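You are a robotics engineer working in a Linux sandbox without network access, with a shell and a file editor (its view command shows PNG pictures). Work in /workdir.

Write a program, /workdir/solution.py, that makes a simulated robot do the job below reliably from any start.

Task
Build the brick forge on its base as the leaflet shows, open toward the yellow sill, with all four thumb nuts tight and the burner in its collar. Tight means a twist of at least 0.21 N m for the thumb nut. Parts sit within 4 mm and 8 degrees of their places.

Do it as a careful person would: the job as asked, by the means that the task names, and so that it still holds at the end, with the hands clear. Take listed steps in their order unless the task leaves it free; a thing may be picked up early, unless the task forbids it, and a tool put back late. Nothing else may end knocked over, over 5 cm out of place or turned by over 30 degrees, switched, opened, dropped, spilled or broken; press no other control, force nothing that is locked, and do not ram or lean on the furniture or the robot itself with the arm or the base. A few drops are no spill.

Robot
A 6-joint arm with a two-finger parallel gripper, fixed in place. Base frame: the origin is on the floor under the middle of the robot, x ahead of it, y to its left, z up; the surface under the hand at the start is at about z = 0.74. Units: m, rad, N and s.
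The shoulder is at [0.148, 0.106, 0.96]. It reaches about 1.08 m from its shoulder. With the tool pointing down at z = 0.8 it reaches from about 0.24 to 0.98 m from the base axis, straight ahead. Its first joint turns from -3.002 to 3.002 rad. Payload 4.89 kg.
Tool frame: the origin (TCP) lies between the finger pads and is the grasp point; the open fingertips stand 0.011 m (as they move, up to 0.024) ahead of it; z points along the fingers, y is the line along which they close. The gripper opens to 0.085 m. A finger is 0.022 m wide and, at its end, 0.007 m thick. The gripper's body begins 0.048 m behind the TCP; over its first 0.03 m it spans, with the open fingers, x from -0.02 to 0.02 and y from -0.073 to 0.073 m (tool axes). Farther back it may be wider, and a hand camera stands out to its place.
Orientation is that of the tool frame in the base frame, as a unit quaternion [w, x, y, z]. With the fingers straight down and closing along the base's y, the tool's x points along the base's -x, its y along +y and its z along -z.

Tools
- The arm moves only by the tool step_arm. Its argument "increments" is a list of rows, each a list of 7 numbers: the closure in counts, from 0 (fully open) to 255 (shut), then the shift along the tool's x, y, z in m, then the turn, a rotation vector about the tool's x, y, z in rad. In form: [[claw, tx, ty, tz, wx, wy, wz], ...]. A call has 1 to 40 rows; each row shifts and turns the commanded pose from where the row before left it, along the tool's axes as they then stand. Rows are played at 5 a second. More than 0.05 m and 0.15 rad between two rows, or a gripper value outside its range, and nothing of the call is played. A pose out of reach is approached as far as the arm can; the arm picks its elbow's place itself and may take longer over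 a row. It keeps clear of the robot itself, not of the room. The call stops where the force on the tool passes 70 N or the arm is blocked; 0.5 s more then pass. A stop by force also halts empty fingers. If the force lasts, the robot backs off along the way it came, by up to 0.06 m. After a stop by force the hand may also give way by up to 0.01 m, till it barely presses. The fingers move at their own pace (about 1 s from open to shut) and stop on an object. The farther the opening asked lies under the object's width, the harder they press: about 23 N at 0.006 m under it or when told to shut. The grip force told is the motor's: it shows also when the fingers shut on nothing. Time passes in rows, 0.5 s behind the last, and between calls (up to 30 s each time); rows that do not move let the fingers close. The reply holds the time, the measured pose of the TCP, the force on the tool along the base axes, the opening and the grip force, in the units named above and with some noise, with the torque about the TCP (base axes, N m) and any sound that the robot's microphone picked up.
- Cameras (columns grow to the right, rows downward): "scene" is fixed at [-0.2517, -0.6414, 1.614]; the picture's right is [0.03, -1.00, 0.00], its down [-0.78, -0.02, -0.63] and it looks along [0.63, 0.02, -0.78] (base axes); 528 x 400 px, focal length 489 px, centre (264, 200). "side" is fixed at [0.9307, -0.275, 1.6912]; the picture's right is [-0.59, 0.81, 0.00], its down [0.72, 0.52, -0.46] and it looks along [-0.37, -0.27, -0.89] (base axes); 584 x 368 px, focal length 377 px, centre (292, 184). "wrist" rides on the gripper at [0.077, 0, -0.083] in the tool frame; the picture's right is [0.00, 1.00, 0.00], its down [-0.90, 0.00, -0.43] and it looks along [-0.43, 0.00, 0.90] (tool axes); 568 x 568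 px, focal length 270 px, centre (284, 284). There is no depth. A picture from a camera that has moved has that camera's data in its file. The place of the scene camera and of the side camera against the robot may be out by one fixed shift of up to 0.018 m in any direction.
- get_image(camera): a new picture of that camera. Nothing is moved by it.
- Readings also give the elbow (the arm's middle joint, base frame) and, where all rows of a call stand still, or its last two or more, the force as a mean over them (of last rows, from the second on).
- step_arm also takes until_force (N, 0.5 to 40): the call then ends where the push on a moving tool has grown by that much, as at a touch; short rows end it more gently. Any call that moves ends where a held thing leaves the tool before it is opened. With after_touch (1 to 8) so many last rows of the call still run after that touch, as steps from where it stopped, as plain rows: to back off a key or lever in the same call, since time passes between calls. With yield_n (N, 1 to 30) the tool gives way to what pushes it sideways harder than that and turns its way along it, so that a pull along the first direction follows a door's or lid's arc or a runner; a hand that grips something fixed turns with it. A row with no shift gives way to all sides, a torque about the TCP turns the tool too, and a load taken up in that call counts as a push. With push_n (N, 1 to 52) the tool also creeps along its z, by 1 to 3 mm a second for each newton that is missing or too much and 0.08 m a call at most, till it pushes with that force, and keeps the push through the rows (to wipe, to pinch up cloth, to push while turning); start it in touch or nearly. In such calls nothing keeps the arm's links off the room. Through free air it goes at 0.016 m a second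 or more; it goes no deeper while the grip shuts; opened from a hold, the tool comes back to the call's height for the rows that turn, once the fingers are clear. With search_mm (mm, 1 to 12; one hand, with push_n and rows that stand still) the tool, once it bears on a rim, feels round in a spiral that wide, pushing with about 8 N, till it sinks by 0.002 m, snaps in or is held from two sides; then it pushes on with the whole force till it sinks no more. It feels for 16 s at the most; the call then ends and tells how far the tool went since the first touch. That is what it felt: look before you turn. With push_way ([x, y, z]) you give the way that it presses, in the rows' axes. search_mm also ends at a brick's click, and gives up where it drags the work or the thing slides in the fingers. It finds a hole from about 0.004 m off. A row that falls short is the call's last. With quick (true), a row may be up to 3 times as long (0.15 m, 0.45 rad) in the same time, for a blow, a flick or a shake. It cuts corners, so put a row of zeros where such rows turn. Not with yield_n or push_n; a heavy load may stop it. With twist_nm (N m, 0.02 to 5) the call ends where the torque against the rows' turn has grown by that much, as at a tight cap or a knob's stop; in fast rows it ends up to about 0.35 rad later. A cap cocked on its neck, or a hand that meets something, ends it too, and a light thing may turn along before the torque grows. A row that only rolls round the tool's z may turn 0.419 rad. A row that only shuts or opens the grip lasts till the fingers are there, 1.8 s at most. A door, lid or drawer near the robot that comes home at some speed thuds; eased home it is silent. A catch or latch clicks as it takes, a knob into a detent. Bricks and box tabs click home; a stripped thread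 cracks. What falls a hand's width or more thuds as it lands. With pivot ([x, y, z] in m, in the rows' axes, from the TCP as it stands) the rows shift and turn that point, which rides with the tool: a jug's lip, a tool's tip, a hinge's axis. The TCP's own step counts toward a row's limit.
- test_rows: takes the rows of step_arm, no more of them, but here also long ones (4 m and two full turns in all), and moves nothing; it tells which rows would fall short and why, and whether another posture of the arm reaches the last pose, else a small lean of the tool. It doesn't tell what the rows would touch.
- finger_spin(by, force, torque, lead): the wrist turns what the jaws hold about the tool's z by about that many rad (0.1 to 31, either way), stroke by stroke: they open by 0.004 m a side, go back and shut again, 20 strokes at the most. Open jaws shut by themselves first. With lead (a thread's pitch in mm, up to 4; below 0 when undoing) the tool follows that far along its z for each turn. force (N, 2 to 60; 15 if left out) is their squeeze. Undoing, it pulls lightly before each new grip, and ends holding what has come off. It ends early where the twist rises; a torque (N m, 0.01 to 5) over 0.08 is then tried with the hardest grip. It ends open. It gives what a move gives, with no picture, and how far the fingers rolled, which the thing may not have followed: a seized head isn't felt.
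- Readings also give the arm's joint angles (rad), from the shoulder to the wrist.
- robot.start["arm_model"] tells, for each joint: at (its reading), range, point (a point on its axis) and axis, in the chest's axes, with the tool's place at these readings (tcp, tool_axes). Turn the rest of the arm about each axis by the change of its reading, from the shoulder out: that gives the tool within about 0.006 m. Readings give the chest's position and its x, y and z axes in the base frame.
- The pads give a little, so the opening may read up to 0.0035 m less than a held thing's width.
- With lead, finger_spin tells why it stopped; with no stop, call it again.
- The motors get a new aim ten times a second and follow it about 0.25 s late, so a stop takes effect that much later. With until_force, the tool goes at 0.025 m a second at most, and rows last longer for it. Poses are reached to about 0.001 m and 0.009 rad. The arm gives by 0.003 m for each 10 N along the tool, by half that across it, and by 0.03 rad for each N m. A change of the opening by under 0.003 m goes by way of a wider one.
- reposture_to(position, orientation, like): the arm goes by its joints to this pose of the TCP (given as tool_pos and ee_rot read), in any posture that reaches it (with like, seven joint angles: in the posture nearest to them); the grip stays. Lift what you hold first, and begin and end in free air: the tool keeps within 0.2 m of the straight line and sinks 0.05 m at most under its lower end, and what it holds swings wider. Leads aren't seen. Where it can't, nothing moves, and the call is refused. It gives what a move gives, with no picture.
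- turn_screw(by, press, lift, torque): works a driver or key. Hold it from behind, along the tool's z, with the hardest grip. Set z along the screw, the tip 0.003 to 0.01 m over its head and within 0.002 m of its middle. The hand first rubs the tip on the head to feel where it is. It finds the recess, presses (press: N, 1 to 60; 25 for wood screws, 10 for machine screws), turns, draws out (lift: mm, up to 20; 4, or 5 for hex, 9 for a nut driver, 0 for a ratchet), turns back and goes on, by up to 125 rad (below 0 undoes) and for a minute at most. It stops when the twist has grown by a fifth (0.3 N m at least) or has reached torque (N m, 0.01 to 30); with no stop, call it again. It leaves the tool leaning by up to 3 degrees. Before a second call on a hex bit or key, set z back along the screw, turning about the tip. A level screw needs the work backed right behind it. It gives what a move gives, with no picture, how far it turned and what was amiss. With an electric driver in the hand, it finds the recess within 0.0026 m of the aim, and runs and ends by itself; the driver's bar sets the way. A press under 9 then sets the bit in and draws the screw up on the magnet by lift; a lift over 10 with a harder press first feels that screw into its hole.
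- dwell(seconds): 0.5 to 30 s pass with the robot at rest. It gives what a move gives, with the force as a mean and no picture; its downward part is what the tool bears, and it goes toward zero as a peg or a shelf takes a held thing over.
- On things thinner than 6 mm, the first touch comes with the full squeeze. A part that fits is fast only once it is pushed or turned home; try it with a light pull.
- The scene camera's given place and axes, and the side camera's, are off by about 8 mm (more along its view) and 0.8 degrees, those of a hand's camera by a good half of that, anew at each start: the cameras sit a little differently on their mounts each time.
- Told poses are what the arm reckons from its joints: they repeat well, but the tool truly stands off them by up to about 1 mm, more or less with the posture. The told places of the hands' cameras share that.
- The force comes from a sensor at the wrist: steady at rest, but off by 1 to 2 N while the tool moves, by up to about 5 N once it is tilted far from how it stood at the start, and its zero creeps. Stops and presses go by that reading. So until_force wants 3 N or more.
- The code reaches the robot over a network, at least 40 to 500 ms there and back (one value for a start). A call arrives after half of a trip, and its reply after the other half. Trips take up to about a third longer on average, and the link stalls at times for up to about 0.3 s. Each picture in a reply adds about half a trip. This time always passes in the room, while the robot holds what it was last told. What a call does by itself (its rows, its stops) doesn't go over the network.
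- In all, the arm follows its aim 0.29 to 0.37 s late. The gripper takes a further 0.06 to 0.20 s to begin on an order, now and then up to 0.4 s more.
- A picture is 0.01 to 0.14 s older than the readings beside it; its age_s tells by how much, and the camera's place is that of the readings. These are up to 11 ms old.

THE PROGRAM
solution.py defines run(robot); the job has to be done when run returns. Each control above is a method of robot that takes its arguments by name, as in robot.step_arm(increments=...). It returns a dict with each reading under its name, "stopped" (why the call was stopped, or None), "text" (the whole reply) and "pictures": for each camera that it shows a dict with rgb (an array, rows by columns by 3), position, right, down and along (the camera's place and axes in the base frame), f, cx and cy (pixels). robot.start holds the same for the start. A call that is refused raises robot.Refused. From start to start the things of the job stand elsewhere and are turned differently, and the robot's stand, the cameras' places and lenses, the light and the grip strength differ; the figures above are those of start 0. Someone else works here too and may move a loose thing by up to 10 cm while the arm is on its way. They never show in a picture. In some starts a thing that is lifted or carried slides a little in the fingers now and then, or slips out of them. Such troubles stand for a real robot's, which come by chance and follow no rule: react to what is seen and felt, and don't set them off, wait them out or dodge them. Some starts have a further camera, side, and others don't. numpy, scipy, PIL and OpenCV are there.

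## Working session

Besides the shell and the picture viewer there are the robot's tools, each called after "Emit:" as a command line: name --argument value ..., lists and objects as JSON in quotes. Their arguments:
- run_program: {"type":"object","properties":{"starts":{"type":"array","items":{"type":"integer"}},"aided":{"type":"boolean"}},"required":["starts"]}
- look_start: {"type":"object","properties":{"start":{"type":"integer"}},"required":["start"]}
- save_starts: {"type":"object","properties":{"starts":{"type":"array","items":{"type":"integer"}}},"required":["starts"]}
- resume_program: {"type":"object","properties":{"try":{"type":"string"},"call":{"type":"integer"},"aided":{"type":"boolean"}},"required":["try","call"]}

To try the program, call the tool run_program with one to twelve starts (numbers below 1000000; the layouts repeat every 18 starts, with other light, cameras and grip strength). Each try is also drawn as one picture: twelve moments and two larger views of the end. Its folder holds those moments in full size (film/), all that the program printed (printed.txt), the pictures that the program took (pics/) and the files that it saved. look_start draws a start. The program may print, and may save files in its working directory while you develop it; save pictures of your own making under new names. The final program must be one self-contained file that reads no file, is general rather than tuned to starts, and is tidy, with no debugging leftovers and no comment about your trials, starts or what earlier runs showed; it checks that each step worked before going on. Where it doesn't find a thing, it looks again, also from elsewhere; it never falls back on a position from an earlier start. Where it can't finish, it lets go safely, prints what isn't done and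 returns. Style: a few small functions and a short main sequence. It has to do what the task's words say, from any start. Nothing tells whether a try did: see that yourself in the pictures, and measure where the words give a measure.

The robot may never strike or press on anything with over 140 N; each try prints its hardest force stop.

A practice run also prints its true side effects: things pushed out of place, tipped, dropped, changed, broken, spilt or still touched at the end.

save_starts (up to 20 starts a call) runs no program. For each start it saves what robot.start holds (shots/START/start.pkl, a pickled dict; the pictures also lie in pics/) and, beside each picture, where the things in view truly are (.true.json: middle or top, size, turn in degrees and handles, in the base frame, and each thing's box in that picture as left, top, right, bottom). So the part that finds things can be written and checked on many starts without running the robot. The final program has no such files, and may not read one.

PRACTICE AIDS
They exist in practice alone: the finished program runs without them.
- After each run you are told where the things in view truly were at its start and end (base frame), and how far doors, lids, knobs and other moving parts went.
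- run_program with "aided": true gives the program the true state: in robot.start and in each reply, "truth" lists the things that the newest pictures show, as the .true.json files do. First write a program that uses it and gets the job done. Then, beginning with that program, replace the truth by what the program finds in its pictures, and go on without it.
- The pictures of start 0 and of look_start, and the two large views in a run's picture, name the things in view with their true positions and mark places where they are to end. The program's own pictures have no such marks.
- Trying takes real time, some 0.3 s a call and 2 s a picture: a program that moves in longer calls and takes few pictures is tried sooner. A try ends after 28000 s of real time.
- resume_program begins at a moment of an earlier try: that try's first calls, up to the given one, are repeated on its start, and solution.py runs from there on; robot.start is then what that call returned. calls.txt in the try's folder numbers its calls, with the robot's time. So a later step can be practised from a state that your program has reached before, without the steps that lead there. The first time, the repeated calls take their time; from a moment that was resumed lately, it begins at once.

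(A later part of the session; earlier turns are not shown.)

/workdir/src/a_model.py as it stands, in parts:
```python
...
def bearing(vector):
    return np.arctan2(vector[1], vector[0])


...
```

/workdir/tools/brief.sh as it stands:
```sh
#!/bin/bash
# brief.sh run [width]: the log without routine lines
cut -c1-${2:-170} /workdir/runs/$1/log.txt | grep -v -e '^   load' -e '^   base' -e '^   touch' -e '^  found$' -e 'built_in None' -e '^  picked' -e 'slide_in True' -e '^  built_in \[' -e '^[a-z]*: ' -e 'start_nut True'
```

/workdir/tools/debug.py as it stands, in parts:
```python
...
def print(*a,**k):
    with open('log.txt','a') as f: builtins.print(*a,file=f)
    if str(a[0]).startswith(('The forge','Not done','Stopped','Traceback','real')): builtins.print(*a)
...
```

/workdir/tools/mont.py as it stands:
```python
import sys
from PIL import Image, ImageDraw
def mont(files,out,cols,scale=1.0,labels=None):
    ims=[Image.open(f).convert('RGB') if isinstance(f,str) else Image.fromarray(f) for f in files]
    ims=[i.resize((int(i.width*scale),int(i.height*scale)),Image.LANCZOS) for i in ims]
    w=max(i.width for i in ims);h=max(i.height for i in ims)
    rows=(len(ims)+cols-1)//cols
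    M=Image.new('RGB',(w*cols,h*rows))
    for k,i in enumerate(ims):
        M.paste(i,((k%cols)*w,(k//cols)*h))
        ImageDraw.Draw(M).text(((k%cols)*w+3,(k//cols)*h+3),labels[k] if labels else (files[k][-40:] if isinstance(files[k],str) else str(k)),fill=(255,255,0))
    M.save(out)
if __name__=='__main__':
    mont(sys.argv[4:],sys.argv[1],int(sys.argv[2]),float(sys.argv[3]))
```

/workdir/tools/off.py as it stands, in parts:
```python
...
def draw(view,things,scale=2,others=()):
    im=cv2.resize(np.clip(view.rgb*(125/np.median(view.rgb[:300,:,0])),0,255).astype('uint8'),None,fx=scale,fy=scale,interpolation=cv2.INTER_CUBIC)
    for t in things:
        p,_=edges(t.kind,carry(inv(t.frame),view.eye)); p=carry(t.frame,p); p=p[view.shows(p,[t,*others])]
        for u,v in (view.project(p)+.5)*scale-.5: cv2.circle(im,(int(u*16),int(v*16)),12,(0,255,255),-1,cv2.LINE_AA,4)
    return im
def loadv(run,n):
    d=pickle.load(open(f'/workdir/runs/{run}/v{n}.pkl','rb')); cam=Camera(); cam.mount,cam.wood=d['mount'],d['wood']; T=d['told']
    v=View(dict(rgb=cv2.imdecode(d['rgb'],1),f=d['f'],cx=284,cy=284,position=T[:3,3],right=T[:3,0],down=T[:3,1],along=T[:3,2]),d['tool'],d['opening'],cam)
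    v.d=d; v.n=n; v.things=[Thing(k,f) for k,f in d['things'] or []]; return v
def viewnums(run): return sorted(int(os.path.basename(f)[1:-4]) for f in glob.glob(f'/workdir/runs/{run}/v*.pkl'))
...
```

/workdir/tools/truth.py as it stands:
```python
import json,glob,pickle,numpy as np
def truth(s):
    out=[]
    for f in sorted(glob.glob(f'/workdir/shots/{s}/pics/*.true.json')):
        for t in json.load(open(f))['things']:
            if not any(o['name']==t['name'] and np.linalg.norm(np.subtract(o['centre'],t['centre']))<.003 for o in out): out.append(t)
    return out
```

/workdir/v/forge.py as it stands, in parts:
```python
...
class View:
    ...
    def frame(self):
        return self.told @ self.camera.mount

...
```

```bash
cd /workdir && cat src/g_job.py; cat tools/debug.py; cat tools/build.sh
```

```text
# ---------------------------------------------------------------- handling the parts


def ring(radius, count):
    return [radius * heading(2 * np.pi * i / count - np.pi / 2) for i in range(count)]


def at_goal(frame, goal, distance=0.004, angle=0.1):
    return apart(frame, goal) < distance and np.linalg.norm(turn_of(inv(goal) @ frame)) < angle


def choose(bench, slot):
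    """The next plan, and whether it fills the slot rather than laying a part aside."""
    if len(bench.built) < 9 and (option := bench.put_aside(bench.hemmed_in())):
        return option, False
    parts = [thing for thing in bench.loose if thing.kind == slot.kind]
    if options := list(filter(None, (bench.filling(slot, part, bench.relief(part)) for part in parts))):
        return min(options, key=lambda option: option.cost), True
    busy = [part.frame for part in parts] + [bench.base.frame @ slot.places[0]]
    in_the_way = [thing for thing in bench.loose if any(0 < apart(thing.frame, frame) < 0.15 for frame in busy)]
    if parts and (option := bench.put_aside(parts, slot) or bench.put_aside(in_the_way)):
        return option, False
    bench.tried.clear()
    raise Trouble("no grip on it was found" if parts else "it was not found")


def pick(arm, bench, option):
    """Has two close looks at a loose part, and takes it.  With each try it asks a little less of the pictures."""
    thing, take = option.thing, option.grip.take
    neighbours = [other for other in bench.loose if 0 < apart(other.frame, thing.frame) < 0.15 and not bench.tried]
    enough = max(0.53 - 0.03 * len(bench.tried), 0.35)
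    bench.tried.add(option.grip)
    travel(arm, bench, raised(thing.frame @ take, thing.frame[2, 3] + 0.13))
    arm.grip(option.opening)
    for _ in range(2):
        view = arm.look()
        seen = fit(thing, [view], [0.005, 0.005, 0.001, 0.01, 0.01, 0.05], bench.others(thing))
        if seen.support < enough or not at_goal(seen.frame, thing.frame, 0.006, 0.25):
            bench.loose.remove(thing)
            raise Trouble("it is not where it was")
        if any(bench.gone(other, [view]) for other in neighbours):
            raise Trouble("something beside it has been moved")
        thing.frame = seen.frame
        arm.move(above(thing.frame @ take, 0.045))
    if not arm.feel(thing.frame @ take, 5, 0.004) and apart(arm.tool, thing.frame @ take) > 0.003:
        raise Trouble("the fingers met something")
    arm.grip(0)
    bench.loose.remove(thing)
    if abs(arm.opening - WIDTHS[thing.kind] + 0.001) > 0.004:
        arm.release(option.opening)
        raise Trouble("the grip missed")
    arm.load = Thing(thing.kind, inv(option.grip.hold))
    arm.move(above(arm.aim, 0.045), stride=0.015)


def see_load(arm, bench):
    """Takes a picture and finds in it how the held thing now sits in the fingers."""
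    view, kind = arm.look(), arm.load.kind
    slack = [0.004, 0.001, 0.004, 0.004, 0.15, 0.004] if kind in BRICKS else [0.003] * 3 + [0.1] * 3
    slips = [pose((x, 0, z), pitch * Y) for x, z, pitch in grid((0, -0.008, 0.008), (0, 0.007), (0, -0.2, 0.2))]
    starts = [slip @ arm.load.frame for slip in slips]
    starts += [arm.load.frame @ pose(turn=turn * Z) for turn in (-0.26, -0.13, 0.13, 0.26) if kind == "roof"]
    fits = [fit(Thing(kind, arm.tool @ start), [view], slack, [bench.base], (14, 10, 7, 4, 3, 3)) for start in starts]
    seen = max(fits, key=lambda thing: thing.support + 0.03 * (thing is fits[0]))
    if seen.support < 0.4:
        raise Trouble("it sits askew in the fingers")
    arm.load = Thing(kind, inv(arm.tool) @ seen.frame)
    return view


def lay_down(arm, bench, goal, opening):
    """Sets the held thing down on the bench."""
    travel(arm, bench, arm.holding(goal, 0.03))
    with contextlib.suppress(Trouble):
        see_load(arm, bench)
    arm.move(arm.holding(goal, 0.03))
    arm.feel(arm.holding(goal, -0.012), 5)
    arm.release(opening)


def free_hand(arm, bench):
    """Sets down whatever is held, on the clear part of the bench."""
    if arm.load:
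        relief = bench.relief()
        travel(arm, bench, raised(upright(carry(bench.desk, np.array([-0.2, 0, 0.28])), bearing(bench.desk[:3, 0])), 0))
        shelves = bench.shelves(arm.held, pose(), relief)
        if option := plan(arm.held, shelves, relief, [Grip(0, inv(arm.load.frame))]):
            lay_down(arm, bench, option.goal, option.release)
        else:
            arm.feel(shifted(arm.aim, (BENCH - arm.aim[2, 3]) * Z), 5, 0.004)
            arm.release(arm.opening + 0.016)


def align(arm, bench, slot, place):
    """Holds the part just over its way in, by pictures that show both; gives its goal."""
    for _ in range(4):
        view = see_load(arm, bench)
        if not bench.follow_base([view], [arm.held]) and not bench.built:
            raise Trouble("the base is not where it was")
        goal = bench.base.frame @ place
        if slot.kind == "burner":
            roof = next(part for part in bench.forge if part.kind == "roof")
            goal[:2, 3] = fit(roof, [view], [0.002, 0.002, 1e-5, 1e-5, 1e-5, 0.01], [arm.held]).frame[:2, 3]
        settled = at_goal(arm.held.frame, shifted(goal, (slot.depth + 0.008) * Z), 0.003, 0.05)
        arm.move(arm.holding(goal, slot.depth + 0.008))
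        if settled:
            break
    return goal


def centre(arm):
    """Feels for the play that the held part has, and goes to the middle of it."""
    middle = arm.aim
    for way in arm.held.frame[:3, :2].T:
        walls = []
        for side in (1, -1):
            arm.play([shifted(middle, side * 0.0022 * way)] * 2)
            walls.append((arm.tool - middle)[:3, 3] @ way)
        middle = shifted(middle, np.mean(walls) * way)
    arm.move(middle)


def stand_straight(arm, goal):
    """Backs off a little, sets the part straight and in the middle of its play; gives its height over the goal."""
    height = max(arm.held.frame[2, 3] - goal[2, 3], 0) + 0.002
    arm.move(arm.holding(goal, height))
    if arm.load.kind != "burner":
        centre(arm)
    return height


def slide_in(arm, bench, slot, goal):
    """Lets the part down over the rods or into the collar; tells whether it came to rest at its goal."""
    entered = arm.feel(arm.holding(goal, slot.depth - 0.012), 4)
    see_load(arm, bench)
    if not entered or not at_goal(arm.held.frame, shifted(goal, (slot.depth - 0.012) * Z), 0.004, 0.06):
        return False
    for _ in range(5):
        height = stand_straight(arm, goal)
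        if not arm.feel(shifted(arm.aim, bench.base.frame[:3, :3] @ slot.snug - (height + 0.004) * Z), 5):
            see_load(arm, bench)
            if abs(arm.held.frame[2, 3] - goal[2, 3]) < 0.0035 and at_goal(arm.held.frame, goal, 0.005, 0.06):
                return True
            arm.wriggle()
        see_load(arm, bench)
    stand_straight(arm, goal)
    return False


def start_nut(arm, goal):
    """Sets the nut on its rod and gives it a first turn; tells whether it then holds against a pull."""
    arm.move(arm.holding(goal, 0.015))
    for force in (4, 6):
        arm.feel(shifted(arm.aim, (goal[2, 3] + 0.003 - arm.held.frame[2, 3]) * Z), force, 0.001)
    axis, start = pose(arm.held.frame[:3, 3]), arm.aim
    turn = [axis @ pose(-(0.0008 + 0.0002 * angle) * Z, -angle * Z) @ inv(axis) @ start for angle in np.linspace(0, 1.5, 13)]
    arm.play(turn, twist_nm=0.15)
    return not arm.feel(shifted(arm.aim, 0.012 * Z), 5, 0.001)


def mount(arm, bench, slot, option):
    """Carries the held part to its place, feels it in and lets go of it."""
    place = inv(bench.base.frame) @ option.goal
    travel(arm, bench, arm.holding(option.goal, slot.depth + 0.025))
    for offset in [0 * Z] + ring(0.0015, 6) + [0 * Z] + ring(0.003, 6):
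        goal = shifted(align(arm, bench, slot, place), offset)
        arm.move(arm.holding(goal, slot.depth + 0.008))
        if start_nut(arm, goal) if slot.kind == "nut" else slide_in(arm, bench, slot, goal):
            return arm.release(option.release)
        if not arm.feel(shifted(arm.aim, (goal[2, 3] + slot.depth + 0.012 - arm.held.frame[2, 3]) * Z), 12, 0.004):
            arm.release(option.release)
            raise Trouble("it jammed")
    raise Trouble("it would not go in")


def built_in(bench, slot, views):
    """The part that these pictures show in its place, if there is one; a nut need only be on its rod."""
    goal, slack = bench.base.frame @ slot.places[0], [0.003] * 3 + [0.03] * 3
    others = [other for other in bench.others() if apart(other.frame, goal) > 0.001]
    if slot.kind == "nut":
        fits = [fit(Thing("nut", shifted(goal, lift * Z)), views, slack, others) for lift in (0, 0.004, 0.008)]
        seen = max(fits, key=lambda thing: thing.support)
        there = seen.support > 0.55 and at_goal(seen.frame, shifted(goal, 0.004 * Z), 0.009, 0.15)
    else:
        seen = recognise(slot.kind, [goal], views, others, slack)
        there = seen.support > 0.35 and at_goal(seen.frame, goal, 0.005, 0.12)
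    return seen if there else None


def attempt(step, arm, bench, slot):
    """What the step gives; after a trouble the hand backs off and nothing is given."""
    try:
        return step(arm, bench, slot)
    except Trouble as trouble:
        print(f"{slot.kind}: {trouble}")
        with contextlib.suppress(Trouble):
            arm.feel(raised(above(arm.aim, 0.04), 0), 15, 0.004)


def try_part(arm, bench, slot):
    """Takes a part to the slot, or one step nearer to that; tells whether it is then seen in its place."""
    search(arm, bench, slot.kind)
    option, direct = choose(bench, slot)
    pick(arm, bench, option)
    if not direct:
        return lay_down(arm, bench, option.goal, option.release)
    mount(arm, bench, slot, option)
    views = [arm.look()]
    bench.follow_base(views, [Thing(slot.kind, option.goal)])
    return built_in(bench, slot, views)


def take_stock(arm, bench, slot):
    """Frees the hand and looks at what has become of things; tells whether the slot is filled."""
    spots = [arm.tool[:3, 3]]
    if arm.load:
        free_hand(arm, bench)
        spots.append(arm.tool[:3, 3])
    views = [view for spot in spots for view in look_round(arm, bench, spot)]
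    if built_in(bench, slot, views):
        return True
    bench.find_parts(views)
    return False


def build_in(arm, bench, slot):
    """Gets a part into this slot, whatever comes between."""
    bench.tried.clear()
    for _ in range(14):
        if attempt(try_part, arm, bench, slot) or attempt(take_stock, arm, bench, slot):
            bench.built[slot] = Thing(slot.kind, slot.places[0])
            return
    raise Trouble(f"the {slot.kind} could not be built in")


def spin_down(arm, bench, slot):
    """Spins a nut down its rod; tells whether it came up tight.  Where the fingers go on slipping, it asks for less twist."""
    seat = (bench.base.frame @ slot.places[0])[:3, 3]
    tool = grip_at("nut", seat + 0.0065 * Z, bearing(seat))
    travel(arm, bench, above(tool, 0.045))
    arm.grip(0.046)
    if seen := built_in(bench, slot, [arm.look()]):
        tool = shifted(tool, (seen.frame[:3, 3] - seat) * (1, 1, 0))
        arm.move(above(tool, 0.02))
        tight = False
        for twist in TWISTS:
            arm.feel(tool, 5, 0.004)
            if tight := arm.spin(twist):
                break
        arm.release(0.046)
        return tight


def tighten(arm, bench, slot):
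    """Gets a nut tight, and puts it on anew if it has left its rod."""
    for _ in range(3):
        if attempt(spin_down, arm, bench, slot):
            return True
        if not attempt(take_stock, arm, bench, slot):
            del bench.built[slot]
            build_in(arm, bench, slot)
    return False


def run(robot):
    arm, bench, tight = Arm(robot), None, {}
    try:
        bench = survey(arm)
        for slot in WALLS + [ROOF] + NUTS:
            build_in(arm, bench, slot)
        for slot in NUTS + NUTS[:2]:
            tight[slot] = tighten(arm, bench, slot)
        build_in(arm, bench, BURNER)
    except (Trouble, robot.Refused) as trouble:
        print(f"Stopped: {trouble}")
    with contextlib.suppress(Trouble, robot.Refused):
        free_hand(arm, bench)
        arm.move(raised(arm.aim, 1.12))
    undone = [f"{slot.kind} not built in" for slot in SLOTS if not bench or slot not in bench.built]
    undone += ["nut not tight" for slot in NUTS if not tight.get(slot)]
    print("Not done: " + ", ".join(undone) if undone else "The forge is built.")


# ================= development only
import pickle, time, traceback
from PIL import Image
np.set_printoptions(precision=1,suppress=True,linewidth=200)
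G=globals(); D=dict(n=0,arm=None,bench=None,truth=[],views=[])
SKIP_SPIN=False
import builtins
def print(*a,**k):
    with open('log.txt','a') as f: builtins.print(*a,file=f)
    if str(a[0]).startswith(('The forge','Not done','Stopped','Traceback','real')): builtins.print(*a)
def setup(robot): pass
KIND={'forge base':'base','forge roof':'roof','gas burner':'burner','thumb nut':'nut'}
def dv(a,b): return f"{np.round((a[:3,3]-b[:3,3])*1000,1)}{np.round(np.degrees(turn_of(a@inv(b))),1)}".replace('  ',' ').replace('[ ','[')
def now(): return f"{D['arm'].reading['time']:.0f}s#{D['n']}"
def true_near(t):
    c=t.frame@np.array([0,{'base':-.01}.get(t.kind,0),{'base':.052,'roof':.015}.get(t.kind,0),1])
    m=[x for x in D['truth'] if KIND.get(x['name'],x['name'].split()[0])==t.kind and np.linalg.norm(x['centre']-c[:3])<.03]
    return f" err{np.round((c[:3]-m[0]['centre'])*1000,1)} tilt {np.degrees(tilt(t.frame)):.0f}/{m[0]['tilt']}" if m else ''
def overlay(view,things,name):
    im=view.rgb.copy()
    for t in things:
        p,_=edges(t.kind,carry(inv(t.frame),view.eye)); p=carry(t.frame,p); p=p[view.shows(p,things)]
        if len(p):
            for u,v in view.project(p): cv2.circle(im,(int(u*16),int(v*16)),8,(0,255,255),-1,cv2.LINE_AA,4)
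    Image.fromarray(im).save(name+'.jpg',quality=88)
class Spy:
    def __init__(s,r): s.r=r; s.start=r.start; s.Refused=r.Refused
    def __getattr__(s,k):
        def f(**kw):
            D['n']+=1; out=getattr(s.r,k)(**kw)
            if k=='get_image': D['truth']=out.get('truth',[])
            snd=[l for l in out['text'].split('\n') if l.startswith(('sound','heard'))]
            if k=='finger_spin': print('    spin',kw['torque'],now(),out['tool_pos'],out['fingers rolled'],out['stopped'],snd)
            elif snd or out['stopped'] and not ('until_force' in kw and 'touch' in out['stopped']+'touch'): print('    !!',now(),out['stopped'],snd,out['tool_pos'],out['wrist_force'])
            return out
        return f
def spy(name,after,owner=None):
    old=getattr(owner,name) if owner else G[name]
    def new(*a,**k):
        try: r=old(*a,**k)
        except Trouble as e:
            if not getattr(e,'told',0): e.told=1; print('  TROUBLE in',name,now(),e); snap()
            raise
        after(r,*a,**k); return r
    setattr(owner,name,new) if owner else G.__setitem__(name,new)
def snap():
    a,b=D['arm'],D['bench']
    if b and D['views']: overlay(D['views'][-1],b.others()+([a.held] if a.load else []),f"t{D['n']}")
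def on_look(v,arm):
    D['views'].append(v); del D['views'][:-3]
    pickle.dump(dict(rgb=cv2.imencode('.png',v.rgb)[1],f=v.f,told=v.told,tool=v.tool,opening=v.opening,mount=arm.camera.mount,wood=arm.camera.wood,truth=D['truth'],load=arm.load and (arm.load.kind,arm.load.frame),things=D['bench'] and [(t.kind,t.frame) for t in D['bench'].others()]),open(f"v{D['n']}.pkl",'wb'))
spy('look',on_look,Arm)
def on_survey(b,arm): D['bench']=b; print('survey',now(),'missing',b.missing(),'base',round(b.base.support,2),true_near(b.base),arm.camera.mount[:3,3]*1000)
spy('survey',on_survey)
lean=lambda T:round(np.degrees(np.pi-tilt(T)))
spy('choose',lambda r,b,s:print(len(b.built),s.kind,now(),'direct' if r[1] else 'ASIDE '+r[0].thing.kind,np.round(r[0].thing.frame[:3,3]*1000),f'cost {r[0].cost:.1f} lean {lean(r[0].thing.frame@r[0].grip.take)},{lean(r[0].goal@r[0].grip.hold)} open {r[0].opening*1000:.0f},{r[0].release*1000:.0f}'))
spy('pick',lambda r,a,b,o:print('  picked',now(),a.opening,a.reading['gripper_force']))
old_see=see_load
def see_load(arm,bench):
    before=arm.load.frame; v=old_see(arm,bench); s=fit(arm.held,[v],[1e-5]*6,[bench.base],(3,)).support
    print('   load',now(),dv(arm.load.frame,before),f'{s:.2f} z {arm.held.frame[2,3]*1000:.1f}',true_near(arm.held)); return v
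spy('see_load',lambda *a:0)
old_follow=Bench.follow_base
def follow(self,views,way=()):
    before=self.base.frame; ok=old_follow(self,views,way); print('   base',ok,dv(self.base.frame,before),f'{self.base.support:.2f}',true_near(self.base)); return ok
Bench.follow_base=follow
spy('wriggle',lambda r,a:print('   wriggle',now(),a.tool[2,3]),Arm)
spy('feel',lambda r,a,g,f,*k:(not r) and print('   touch',now(),f,dv(a.tool,g).split(']')[0]+']'),Arm)
spy('slide_in',lambda r,a,b,s,g:print('  slide_in',r,dv(a.held.frame,g)))
spy('start_nut',lambda r,a,g:print('  start_nut',r,dv(a.held.frame,g)))
spy('built_in',lambda r,b,s,v:print('  built_in',r and f'{dv(r.frame,b.base.frame@s.places[0])} {r.support:.2f} {true_near(r)}'))
spy('gone',lambda r,b,t,v:r and print('  gone',t.kind,np.round(t.frame[:3,3]*1000)),Bench)
spy('discover',lambda r,*a,**k:D['bench'] and print('  found',*[f'{t.kind}{np.round(t.frame[:3,3]*1000)} {t.support:.2f} {true_near(t)}' for t in r]))
for n in ('mount','lay_down','tighten','spin_down','align','free_hand','look_round','build_in'): spy(n,lambda *a:0)
old_init=Arm.__init__
def init(self,robot): old_init(self,robot); D['arm']=self
Arm.__init__=init
old_run=run
def run(robot):
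    setup(robot)
    if SKIP_SPIN: G['tighten']=lambda *a:1
    t0=time.time()
    try: old_run(Spy(robot))
    except Exception: print(traceback.format_exc())
    print('real',round(time.time()-t0),'cpu',round(time.process_time()),'began',time.strftime('%H:%M',time.gmtime(t0)))
#!/bin/bash
cd /workdir; cat src/[a-z]_*.py > solution.py; for f in "$@"; do cat tools/$f.py >> solution.py; done; python3 -m py_compile solution.py && wc -l solution.py; rm -rf __pycache__
```

```bash
cd /workdir && tools/brief.sh 024_start43 200 | head -120
```

```text
survey 33s#22 missing ['long', 'short', 'medium', 'medium', 'nut'] base 0.84  err[ 0.3 -0.7 -0.7] tilt 0/0 [ 2.2 -1.8 -2.9]
0 long 33s#22 direct [ 800. -521.  765.] cost 11.3 lean 1,0 open 52,52
1 short 116s#51 direct [ 282. -549.  755.] cost 4.6 lean 0,0 open 52,52
2 short 170s#80 direct [ 632. -393.  764.] cost 4.9 lean 1,0 open 52,52
  found nut[ 698. -496.  755.] 0.53 
  gone nut [ 698. -496.  755.]
  found long[ 929. -434.  765.] 0.87  err[ 1.1 -0.7 -0.3] tilt 1/0 medium[ 730. -548.  764.] 0.83  err[ 0.6 -0.3 -0.9] tilt 0/0 short[ 506. -296.  755.] 0.83  err[ 0.5 -0.9 -1.2] tilt 0/0
3 medium 266s#121 direct [ 730. -548.  764.] cost 0.7 lean 0,0 open 52,52
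  found nut[ 832. -297.  769.] 0.75 
  gone nut [ 832. -297.  769.]
  found nut[ 605. -115.  746.] 0.99  err[ 2.   0.4 -1.9] tilt 1/0
  TROUBLE in choose 593s#258 it was not found
  TROUBLE in choose 871s#373 it was not found
  TROUBLE in choose 1148s#488 it was not found
  TROUBLE in choose 1426s#603 it was not found
  TROUBLE in choose 1703s#718 it was not found
  TROUBLE in choose 1981s#833 it was not found
  TROUBLE in choose 2260s#948 it was not found
  TROUBLE in choose 2538s#1063 it was not found
  TROUBLE in choose 2816s#1178 it was not found
  TROUBLE in choose 3094s#1293 it was not found
  TROUBLE in choose 3370s#1408 it was not found
  TROUBLE in choose 3646s#1523 it was not found
  TROUBLE in choose 3928s#1638 it was not found
  TROUBLE in choose 4205s#1753 it was not found
  TROUBLE in build_in 4219s#1760 the medium could not be built in
Stopped: the medium could not be built in
Not done: medium not built in, plain not built in, long not built in, short not built in, short not built in, roof not built in, nut not built in, nut not built in, nut not built in, nut not built in,
real 5009 cpu 1053 began 00:28
```

```bash
cd /workdir && head -100 runs/024_start43/log.txt | cut -c1-200; ls runs/024_start43 | head -30; ls runs/024_start43/pics | head
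```

```text
survey 33s#22 missing ['long', 'short', 'medium', 'medium', 'nut'] base 0.84  err[ 0.3 -0.7 -0.7] tilt 0/0 [ 2.2 -1.8 -2.9]
0 long 33s#22 direct [ 800. -521.  765.] cost 11.3 lean 1,0 open 52,52
  picked 77s#31 0.036 32.2
   load 82s#33 [0.7 0. 1.3][-0.  0.3 0.2] 0.96 z 931.1 
   base True [0.4 -0. -0. ][0. -0.  0.1] 0.97  err[ 0.7 -0.8 -0.7] tilt 0/0
   load 84s#35 [0. 0.3 0.1][-0. -0. 0.] 0.96 z 915.7 
   base True [-0.3 -0. -0. ][0. -0. -0.1] 0.96  err[ 0.4 -0.8 -0.7] tilt 0/0
   load 90s#39 [0.  0.2 -0.2][-0.  0.1 -0. ] 0.97 z 895.7 
   touch 112s#47 5 [-0.8 -0.4 3.5]
   load 112s#48 [-0.4 0.1 0. ][0.1 -0.2 -0.1] 0.94 z 778.9 
  slide_in True [-0.5 -1.8 -0.4][-0.6 -0.1 0.1]
   base True [-0.1 -0.2 -0. ][-0. -0.  0.1] 0.88  err[ 0.3 -1.  -0.7] tilt 0/0
  built_in [0.1 -1. -2.4][1.8 0. 0.1] 0.38 
1 short 116s#51 direct [ 282. -549.  755.] cost 4.6 lean 0,0 open 52,52
  picked 132s#60 0.036 32.0
   load 136s#62 [-1.6 0.3 -0. ][0. -0.3 -0. ] 0.93 z 934.4  err[ 1.1 -0.  -0.6] tilt 1/0
   base True [0.4 0.2 -0. ][-0. -0. -0.2] 0.88  err[ 0.7 -0.8 -0.7] tilt 0/0
   load 138s#64 [0.1 -0.3 -0.1][-0. 0. 0.] 0.94 z 916.6  err[ 1.1 -0.  -1.4] tilt 0/0
   base True [-0.4 0.4 -0. ][0. 0. 0.1] 0.89  err[ 0.2 -0.4 -0.7] tilt 0/0
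   load 145s#68 [-0. -0.1 0.1][-0. -0.1 0. ] 0.96 z 896.1  err[ 0.7 -0.4 -0.9] tilt 0/0
   touch 166s#76 5 [0.1 -0.3 3.7]
   load 166s#77 [0.2 0.5 0.1][0.  0.1 -0. ] 0.98 z 779.0  err[ 1.  -0.4 -1. ] tilt 0/0
  slide_in True [0.4 -0.1 -0.4][-0.2 -0.2 0. ]
   base True [0.  0.2 -0. ][0. -0. -0.] 0.90  err[ 0.2 -0.3 -0.7] tilt 0/0
  built_in [0.3 -0.3 -0.6][-0.3 -0.2 0.1] 0.87  err[ 1.  -0.4 -1.3] tilt 0/0
2 short 170s#80 direct [ 632. -393.  764.] cost 4.9 lean 1,0 open 52,52
  picked 187s#89 0.036 32.1
   load 192s#91 [-0.5 0.4 -0. ][-0.1 0.2 0.1] 0.90 z 933.6  err[ 1.5 -0.4 -1.4] tilt 0/1
   base True [0.1 -0.4 -0. ][-0.  0. -0.1] 0.95  err[ 0.3 -0.6 -0.7] tilt 0/0
   load 194s#93 [0.1 -0.2 0.2][-0.1 0. -0. ] 0.94 z 915.3  err[ 1.6 -0.6 -0.7] tilt 0/0
   base True [0.1 -0.3 -0. ][-0.  0.  0.1] 0.94  err[ 0.4 -0.9 -0.7] tilt 0/0
   load 200s#97 [0.3 -0.2 -0.1][-0.1 -0.1 0. ] 0.95 z 896.0  err[ 1.3 -0.6 -1. ] tilt 0/1
   touch 222s#105 5 [0.6 -0.5 3.8]
   load 222s#106 [0.2 0.4 -0.2][-0. -0.1 0. ] 0.97 z 779.3  err[ 1.3 -0.  -0.7] tilt 0/0
  slide_in True [0.2 0. -0. ][0.1 -0.1 -0.2]
   base True [-0.1 0.2 0. ][-0.  0. -0.1] 0.78  err[ 0.4 -0.7 -0.7] tilt 0/0
  built_in [0.4 -0.5 -0.5][-0.3 -0.1 -0.1] 0.82  err[ 1.2 -0.2 -1.2] tilt 0/0
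   base True [-0.  0.1 0. ][0. -0. 0.] 0.82  err[ 0.3 -0.6 -0.7] tilt 0/0
  found nut[ 698. -496.  755.] 0.53 
  found
  found
   base True [0.3 0.2 -0. ][-0. -0.  0.1] 0.83  err[ 0.7 -0.4 -0.7] tilt 0/0
  gone nut [ 698. -496.  755.]
  found long[ 929. -434.  765.] 0.87  err[ 1.1 -0.7 -0.3] tilt 1/0 medium[ 730. -548.  764.] 0.83  err[ 0.6 -0.3 -0.9] tilt 0/0 short[ 506. -296.  755.] 0.83  err[ 0.5 -0.9 -1.2] tilt 0/0
3 medium 266s#121 direct [ 730. -548.  764.] cost 0.7 lean 0,0 open 52,52
  picked 288s#130 0.036 31.6
   load 290s#132 [-0.4 0.3 -0.5][-0.  0.1 0. ] 0.90 z 933.1  err[ 0.7 -0.5 -0.9] tilt 0/0
   base True [-0. -0.1 -0. ][0.  0. -0.1] 0.93  err[ 0.6 -0.5 -0.7] tilt 0/0
   load 292s#134 [-0.2 0. -0. ][-0.1 0. -0.1] 0.90 z 915.0  err[ 1.  -0.2 -1. ] tilt 0/1
   base True [0. -0. -0.][0. -0. -0.] 0.90  err[ 0.6 -0.6 -0.7] tilt 0/0
   load 299s#138 [0.1 -0.4 -0. ][-0. -0. -0.] 0.97 z 895.5  err[ 0.2 -0.4 -0.5] tilt 0/0
   touch 317s#146 5 [0.2 -0.1 4. ]
   load 317s#147 [0.2 0.1 0.4][-0.1 0.1 0.1] 0.91 z 811.0  err[ 0.6 -0.2 -1. ] tilt 0/1
  slide_in True [0.3 0.3 -0.4][0.3 -0.2 0. ]
   base True [-0.5 0.1 0. ][0. -0.  0.1] 0.94  err[ 0.1 -0.4 -0.7] tilt 0/0
  built_in [0.8 0.1 -0.4][-0.3 -0. -0.1] 0.86  err[ 0.5 -0.2 -1.1] tilt 0/0
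   base True [0.1 -0.3 0. ][0. 0. 0.] 0.87  err[ 0.2 -0.7 -0.7] tilt 0/0
  found
  found nut[ 832. -297.  769.] 0.75 
  found
  found
   base True [0.3 0.1 -0. ][-0. -0. -0.1] 0.82  err[ 0.6 -0.6 -0.7] tilt 0/0
  gone nut [ 832. -297.  769.]
  found
   base True [-0.3 -0.2 -0. ][-0. -0. 0.] 0.74  err[ 0.2 -0.8 -0.7] tilt 0/0
  found
   base True [0.1 0.2 -0. ][-0. -0. -0.] 0.91  err[ 0.4 -0.6 -0.7] tilt 0/0
  found nut[ 605. -115.  746.] 0.99  err[ 2.   0.4 -1.9] tilt 1/0
   base True [0.2 -0. -0. ][-0. 0. -0.] 0.68  err[ 0.5 -0.7 -0.7] tilt 0/0
  found
   base True [-0.4 -0.1 -0. ][-0. 0. 0.] 0.75  err[ 0.1 -0.7 -0.7] tilt 0/0
  found
   base True [0.3 -0.3 -0. ][-0. -0. -0.] 0.87  err[ 0.4 -1.  -0.7] tilt 0/0
  found
  found
  found
  found
   base True [0.  0.4 -0. ][-0. -0. -0.1] 0.70  err[ 0.4 -0.6 -0.7] tilt 0/0
  found
   base True [-0.4 -0.3 -0. ][-0. -0.  0.1] 0.80  err[ 0.  -0.9 -0.7] tilt 0/0
  found
   base True [0.5 -0.1 0. ][-0. -0. -0.] 0.85  err[ 0.5 -0.9 -0.7] tilt 0/0
  found
   base True [0.5 -0.1 -0. ][-0.  0.  0.1] 0.60  err[ 1.  -1.  -0.7] tilt 0/0
  found
   base True [-0.7 0.4 -0. ][-0. -0. -0.1] 0.82  err[ 0.3 -0.6 -0.7] tilt 0/0
  found
   base True [0.1 -0. -0. ][0. -0. -0.1] 0.84  err[ 0.5 -0.6 -0.7] tilt 0/0
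  found
  found
  found
  found
   base True [0.4 0.4 -0. ][-0. -0.  0.2] 0.82  err[ 0.9 -0.3 -0.7] tilt 0/0
  found
   base True [-0.7 -0.4 -0. ][-0. -0. -0.] 0.79  err[ 0.2 -0.6 -0.7] tilt 0/0
  found
   base True [0.3 0.2 -0. ][0. -0. -0.1] 0.86  err[ 0.5 -0.5 -0.7] tilt 0/0
  found
   base True [0.3 -0. -0. ][-0. -0.  0.1] 0.73  err[ 0.7 -0.5 -0.7] tilt 0/0
  found
calls.txt
film
film.png
log.txt
pics
printed.txt
solution.py
t1063.jpg
t1178.jpg
t1293.jpg
t1408.jpg
t1523.jpg
t1638.jpg
t1753.jpg
t1760.jpg
t258.jpg
t373.jpg
t488.jpg
t603.jpg
t718.jpg
t833.jpg
t948.jpg
v10.pkl
v1000.pkl
v1003.pkl
v1006.pkl
v1009.pkl
v1012.pkl
v1015.pkl
v1018.pkl
000_scene.json
000_scene.png
000_side.json
000_side.png
000_wrist.json
000_wrist.png
002_wrist.json
002_wrist.png
005_wrist.json
005_wrist.png
```

```bash
cd /workdir && cat tools/off.py tools/t25.py
```

```text
import sys,os,pickle,time; sys.path.insert(0,'/workdir/tools')
import glob
src=''.join(open(f).read() for f in sorted(glob.glob('/workdir/src/[a-z]_*.py')))
exec(compile(src,'/workdir/v/forge.py','exec')); open('/workdir/v/forge.py','w').write(src)
from truth import truth
from mont import mont
np.set_printoptions(precision=4,suppress=True,linewidth=170)
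NAMES=['first']+['sur%d'%i for i in range(6)]+['cal%d'%i for i in range(4)]
def mkview(f,cam):
    r=pickle.load(open(f,'rb')); p,q,w=r['pose']; T=pose(p); T[:3,:3]=Rotation.from_quat([*q[1:],q[0]]).as_matrix()
    return View(r['pictures']['wrist'],T,w,cam)
def views_of(s):
    cam=Camera(); V=[mkview(f'/workdir/runs/{"006" if s<9 else "007"}_start{s}/{n}.pkl',cam) for n in NAMES]
    f=f'/workdir/v/cam{s}.pkl'
    if not os.path.exists(f): cam.wood,cam.mount=wood_colour(V),camera_mount(V); pickle.dump((cam.mount,cam.wood),open(f,'wb'))
    cam.mount,cam.wood=pickle.load(open(f,'rb')); return V
KIND={'forge base':'base','forge roof':'roof','gas burner':'burner','thumb nut':'nut'}
def true_thing(t):
    k=KIND.get(t['name'],t['name'].split()[0]); F=pose(t['centre'],np.radians(t['yaw']+180*(k=='short'))*Z)
    if k=='base': F=F@pose((0,.01,-.052))
    if k=='roof': F=F@pose((0,0,-.015))
    th=Thing(k,F); th.tilt=t['tilt']; return th
def true_things(s): return [true_thing(t) for t in truth(s)]
def draw(view,things,scale=2,others=()):
    im=cv2.resize(np.clip(view.rgb*(125/np.median(view.rgb[:300,:,0])),0,255).astype('uint8'),None,fx=scale,fy=scale,interpolation=cv2.INTER_CUBIC)
    for t in things:
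        p,_=edges(t.kind,carry(inv(t.frame),view.eye)); p=carry(t.frame,p); p=p[view.shows(p,[t,*others])]
        for u,v in (view.project(p)+.5)*scale-.5: cv2.circle(im,(int(u*16),int(v*16)),12,(0,255,255),-1,cv2.LINE_AA,4)
    return im
def loadv(run,n):
    d=pickle.load(open(f'/workdir/runs/{run}/v{n}.pkl','rb')); cam=Camera(); cam.mount,cam.wood=d['mount'],d['wood']; T=d['told']
    v=View(dict(rgb=cv2.imdecode(d['rgb'],1),f=d['f'],cx=284,cy=284,position=T[:3,3],right=T[:3,0],down=T[:3,1],along=T[:3,2]),d['tool'],d['opening'],cam)
    v.d=d; v.n=n; v.things=[Thing(k,f) for k,f in d['things'] or []]; return v
def viewnums(run): return sorted(int(os.path.basename(f)[1:-4]) for f in glob.glob(f'/workdir/runs/{run}/v*.pkl'))
def bench_of(v):
    b=Bench(v.things[0],v.things[-1]); n=0
    while n<15 and 1+n<len(v.things)-1 and apart(v.things[1+n].frame,b.base.frame@SLOTS[n].places[0])<1e-5: n+=1
    b.built={s:Thing(s.kind,s.places[0]) for s in SLOTS[:n]}; b.loose=v.things[1+n:-1]; return b
from off import *
def crop(v,p,half=45,things=()):
    u,w=v.project(np.array([p]))[0].astype(int); im=cv2.copyMakeBorder(v.rgb,200,200,200,200,0)[w+200-half:w+200+half,u+200-half:u+200+half]
    im=cv2.resize(im,(270,270),interpolation=cv2.INTER_CUBIC); k=270/(2*half)
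    for t in things:
        q,_=edges(t.kind,carry(inv(t.frame),v.eye)); q=carry(t.frame,q); q=q[v.shows(q,[t])]
        for a,b in (v.project(q)-(u-half,w-half)+.5)*k-.5 if len(q) else (): cv2.circle(im,(int(a*16),int(b*16)),12,(0,255,255),-1,cv2.LINE_AA,4)
    cv2.putText(im,str(v.n),(3,15),0,.5,(255,0,0)); return im
def sheet(ims,per=5):
    ims=ims+[ims[0]*0]*(-len(ims)%per); cv2.imwrite('/workdir/v/m.png',np.vstack([np.hstack(ims[i:i+per]) for i in range(0,len(ims),per)])[...,::-1])
if __name__=='__main__':
  ims=[]
  for run,lo,hi,k in (('022_start30',330,348,0),('022_start36',566,603,1),('022_start36',544,546,2),('022_start36',604,612,2)):
    for n in viewnums(run):
        if lo<=n<=hi:
            v=loadv(run,n); p=(v.things[0].frame@NUTS[k].places[0])[:3,3]
            if v.shows(p[None])[0]: ims.append(crop(v,p))
  sheet(ims)
```

```bash
cd /workdir && cat > tools/t40.py <<'E'
from off import *
run=sys.argv[1]
ns=viewnums(run)[:12]; print(ns)
V=[loadv(run,n) for n in ns]
cam=V[-1].camera
for v in V: v.camera=cam
things=V[-1].things
for t in things: print(t.kind,np.round(t.frame[:3,3]*1000),round(np.degrees(bearing(t.frame[:3,0]))))
print()
seen={}
for v in V[:7]:
    for t in v.d['truth']: seen[(t['name'],tuple(np.round(t['centre'],2)))]=t
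for k,t in seen.items(): print(k,t['yaw'],t['tilt'])
ims=[cv2.resize(draw(v,things[:-1],1),(568,568)) for v in V[1:7]]
cv2.imwrite('/workdir/v/m.png',np.vstack([np.hstack(ims[:3]),np.hstack(ims[3:])])[...,::-1])
E
cd tools && python3 t40.py 024_start43
```

```text
[2, 4, 6, 8, 10, 12, 14, 16, 18, 20, 22, 25]
base [ 555. -625.  763.] -130
plain [ 149. -768.  762.] 174
short [ 220. -665.  760.] -59
nut [ 854. -276.  748.] 0
roof [ 400. -880.  770.] 45
short [ 282. -549.  755.] 46
nut [ 400. -505.  748.] 0
nut [ 618. -277.  748.] -1
burner [ 228. -877.  810.] 123
long [ 800. -521.  765.] 136
short [ 632. -393.  764.] -110
leaflet [ 663. -741.  745.] -45

('forge base', (np.float64(0.55), np.float64(-0.62), np.float64(0.82))) -130.0 0
('long brick', (np.float64(0.8), np.float64(-0.43), np.float64(0.76))) -45.0 0
('short brick', (np.float64(0.22), np.float64(-0.66), np.float64(0.76))) 121.0 5
('short brick', (np.float64(0.28), np.float64(-0.55), np.float64(0.76))) -134.0 0
('medium brick', (np.float64(0.73), np.float64(-0.55), np.float64(0.76))) -45.0 0
('medium brick', (np.float64(0.78), np.float64(-0.5), np.float64(0.76))) -44.0 0
('plain brick', (np.float64(0.15), np.float64(-0.77), np.float64(0.76))) -6.0 6
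('long brick', (np.float64(0.93), np.float64(-0.43), np.float64(0.76))) 134.0 0
('short brick', (np.float64(0.51), np.float64(-0.3), np.float64(0.76))) -112.0 0
('short brick', (np.float64(0.63), np.float64(-0.39), np.float64(0.76))) 71.0 0
('forge roof', (np.float64(0.4), np.float64(-0.88), np.float64(0.78))) -135.0 0
('gas burner', (np.float64(0.23), np.float64(-0.88), np.float64(0.81))) 55.0 0
('thumb nut', (np.float64(0.62), np.float64(-0.28), np.float64(0.75))) 137.0 0
('thumb nut', (np.float64(0.6), np.float64(-0.12), np.float64(0.75))) -137.0 0
('thumb nut', (np.float64(0.85), np.float64(-0.28), np.float64(0.75))) -132.0 0
('thumb nut', (np.float64(0.4), np.float64(-0.5), np.float64(0.75))) -169.0 0
```

View /workdir/v/m.png

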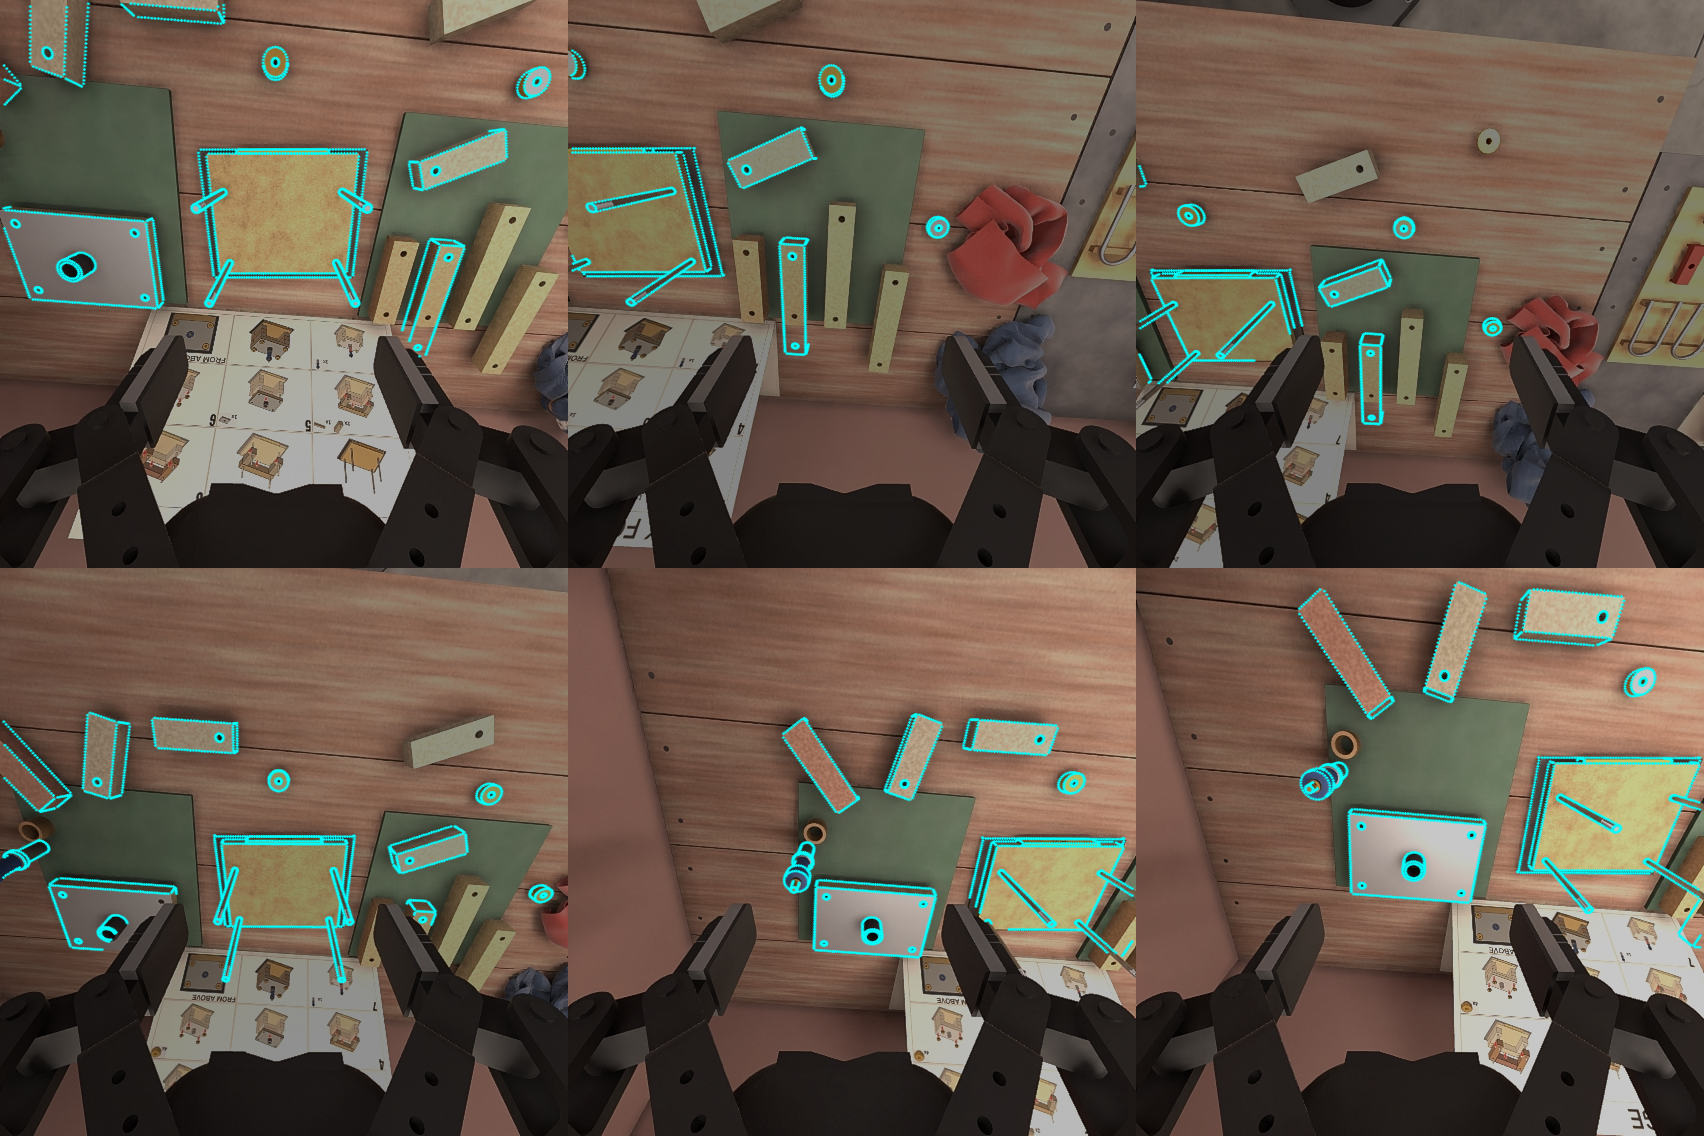

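```bash
cd /workdir && tools/brief.sh 024_start46 170 | grep -v -e '^[0-9]* [a-z]* .* direct' | head -70
```

```text
survey 39s#22 missing [] base 0.82  err[-0.2 -0.4 -0.3] tilt 0/0 [ 3.9  4.2 -0.4]
    !! 120s#49 stopped in row 2: it sank and bears again, or is held from two sides; the commanded pose is now the measured one [] [0.5533, -0.616, 0.7974] [1.2, -1.1, 0.
   wriggle 143s#49 0.7974
  TROUBLE in pick 168s#66 it is not where it was
  found short[ 554. -206.  757.] 0.88  err[-1.2  0.7  0.9] tilt 2/0
    !! 522s#251 stopped in row 2: it sank and bears again, or is held from two sides; the commanded pose is now the measured one [] [0.5528, -0.6174, 0.884] [0.6, -0.5, -
   wriggle 527s#251 0.884
    !! 589s#289 stopped in row 2: it sank and bears again, or is held from two sides; the commanded pose is now the measured one [] [0.5495, -0.5111, 0.8889] [0.1, 0.1, 0
   wriggle 595s#289 0.8889
  start_nut False [0.5 0.3 20.4][-0.  -0.1 -85.4]
  TROUBLE in pick 838s#419 it is not where it was
  found nut[ 620. -181.  749.] 0.89  err[ 0.1 -0.7  0.6] tilt 7/0
  start_nut False [0.1 -0.5 20.1][-0.5  0.5 -85.6]
  start_nut False [0.4 -0.2 20.2][0.1  0.1 -85.6]
    spin 0.3 1003s#500 [0.6026, -0.5558, 0.9055] 18.5 None []
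    spin 0.3 1073s#502 [0.6028, -0.5563, 0.9073] 17.541 the twist at the wrist rose to the torque asked for []
    spin 0.3 1161s#510 [0.4183, -0.6153, 0.9056] 17.104 None []
    spin 0.3 1238s#512 [0.4182, -0.615, 0.9053] 18.675 None []
    spin 0.3 1309s#514 [0.4184, -0.618, 0.9095] 0.349 the twist at the wrist rose to the torque asked for []
    spin 0.3 1335s#522 [0.4982, -0.6819, 0.906] 18.5 None []
    spin 0.3 1405s#524 [0.4975, -0.6816, 0.9054] 18.5 None []
    spin 0.3 1476s#526 [0.4986, -0.6838, 0.9091] 0.157 the twist at the wrist rose to the torque asked for []
    spin 0.3 1501s#534 [0.5231, -0.4895, 0.906] 18.675 None []
    spin 0.3 1574s#536 [0.5229, -0.489, 0.9063] 18.309 the twist at the wrist rose to the torque asked for []
    spin 0.3 1666s#544 [0.6023, -0.555, 0.9071] 0.0 the twist at the wrist rose to the torque asked for []
    spin 0.3 1692s#552 [0.4185, -0.6149, 0.907] 4.625 the twist at the wrist rose to the torque asked for []
    !! 1758s#564 stopped in row 11: the held thing left the tool; the commanded pose is now the measured one ['heard: thud'] [0.3336, -0.7235, 1.0508] [-0.9, 0.3, -1.9]
  TROUBLE in mount 1761s#564 it slipped out of the fingers
  found burner[  342. -1005.   754.] 0.43  err[-0.4  2.5 -0.6] tilt 91/89
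  TROUBLE in choose 1776s#571 no grip on it was found
  TROUBLE in choose 1800s#578 no grip on it was found
  TROUBLE in choose 1823s#585 no grip on it was found
  TROUBLE in choose 1846s#592 no grip on it was found
  TROUBLE in choose 1869s#599 no grip on it was found
  TROUBLE in choose 1892s#606 no grip on it was found
  TROUBLE in choose 1916s#613 no grip on it was found
  TROUBLE in choose 1939s#620 no grip on it was found
  TROUBLE in choose 1962s#627 no grip on it was found
  TROUBLE in choose 1985s#634 no grip on it was found
  TROUBLE in choose 2007s#641 no grip on it was found
  TROUBLE in choose 2031s#648 no grip on it was found
  TROUBLE in choose 2054s#655 no grip on it was found
  TROUBLE in build_in 2077s#662 the burner could not be built in
Stopped: the burner could not be built in
Not done: burner not built in
real 3548 cpu 205 began 00:28
```

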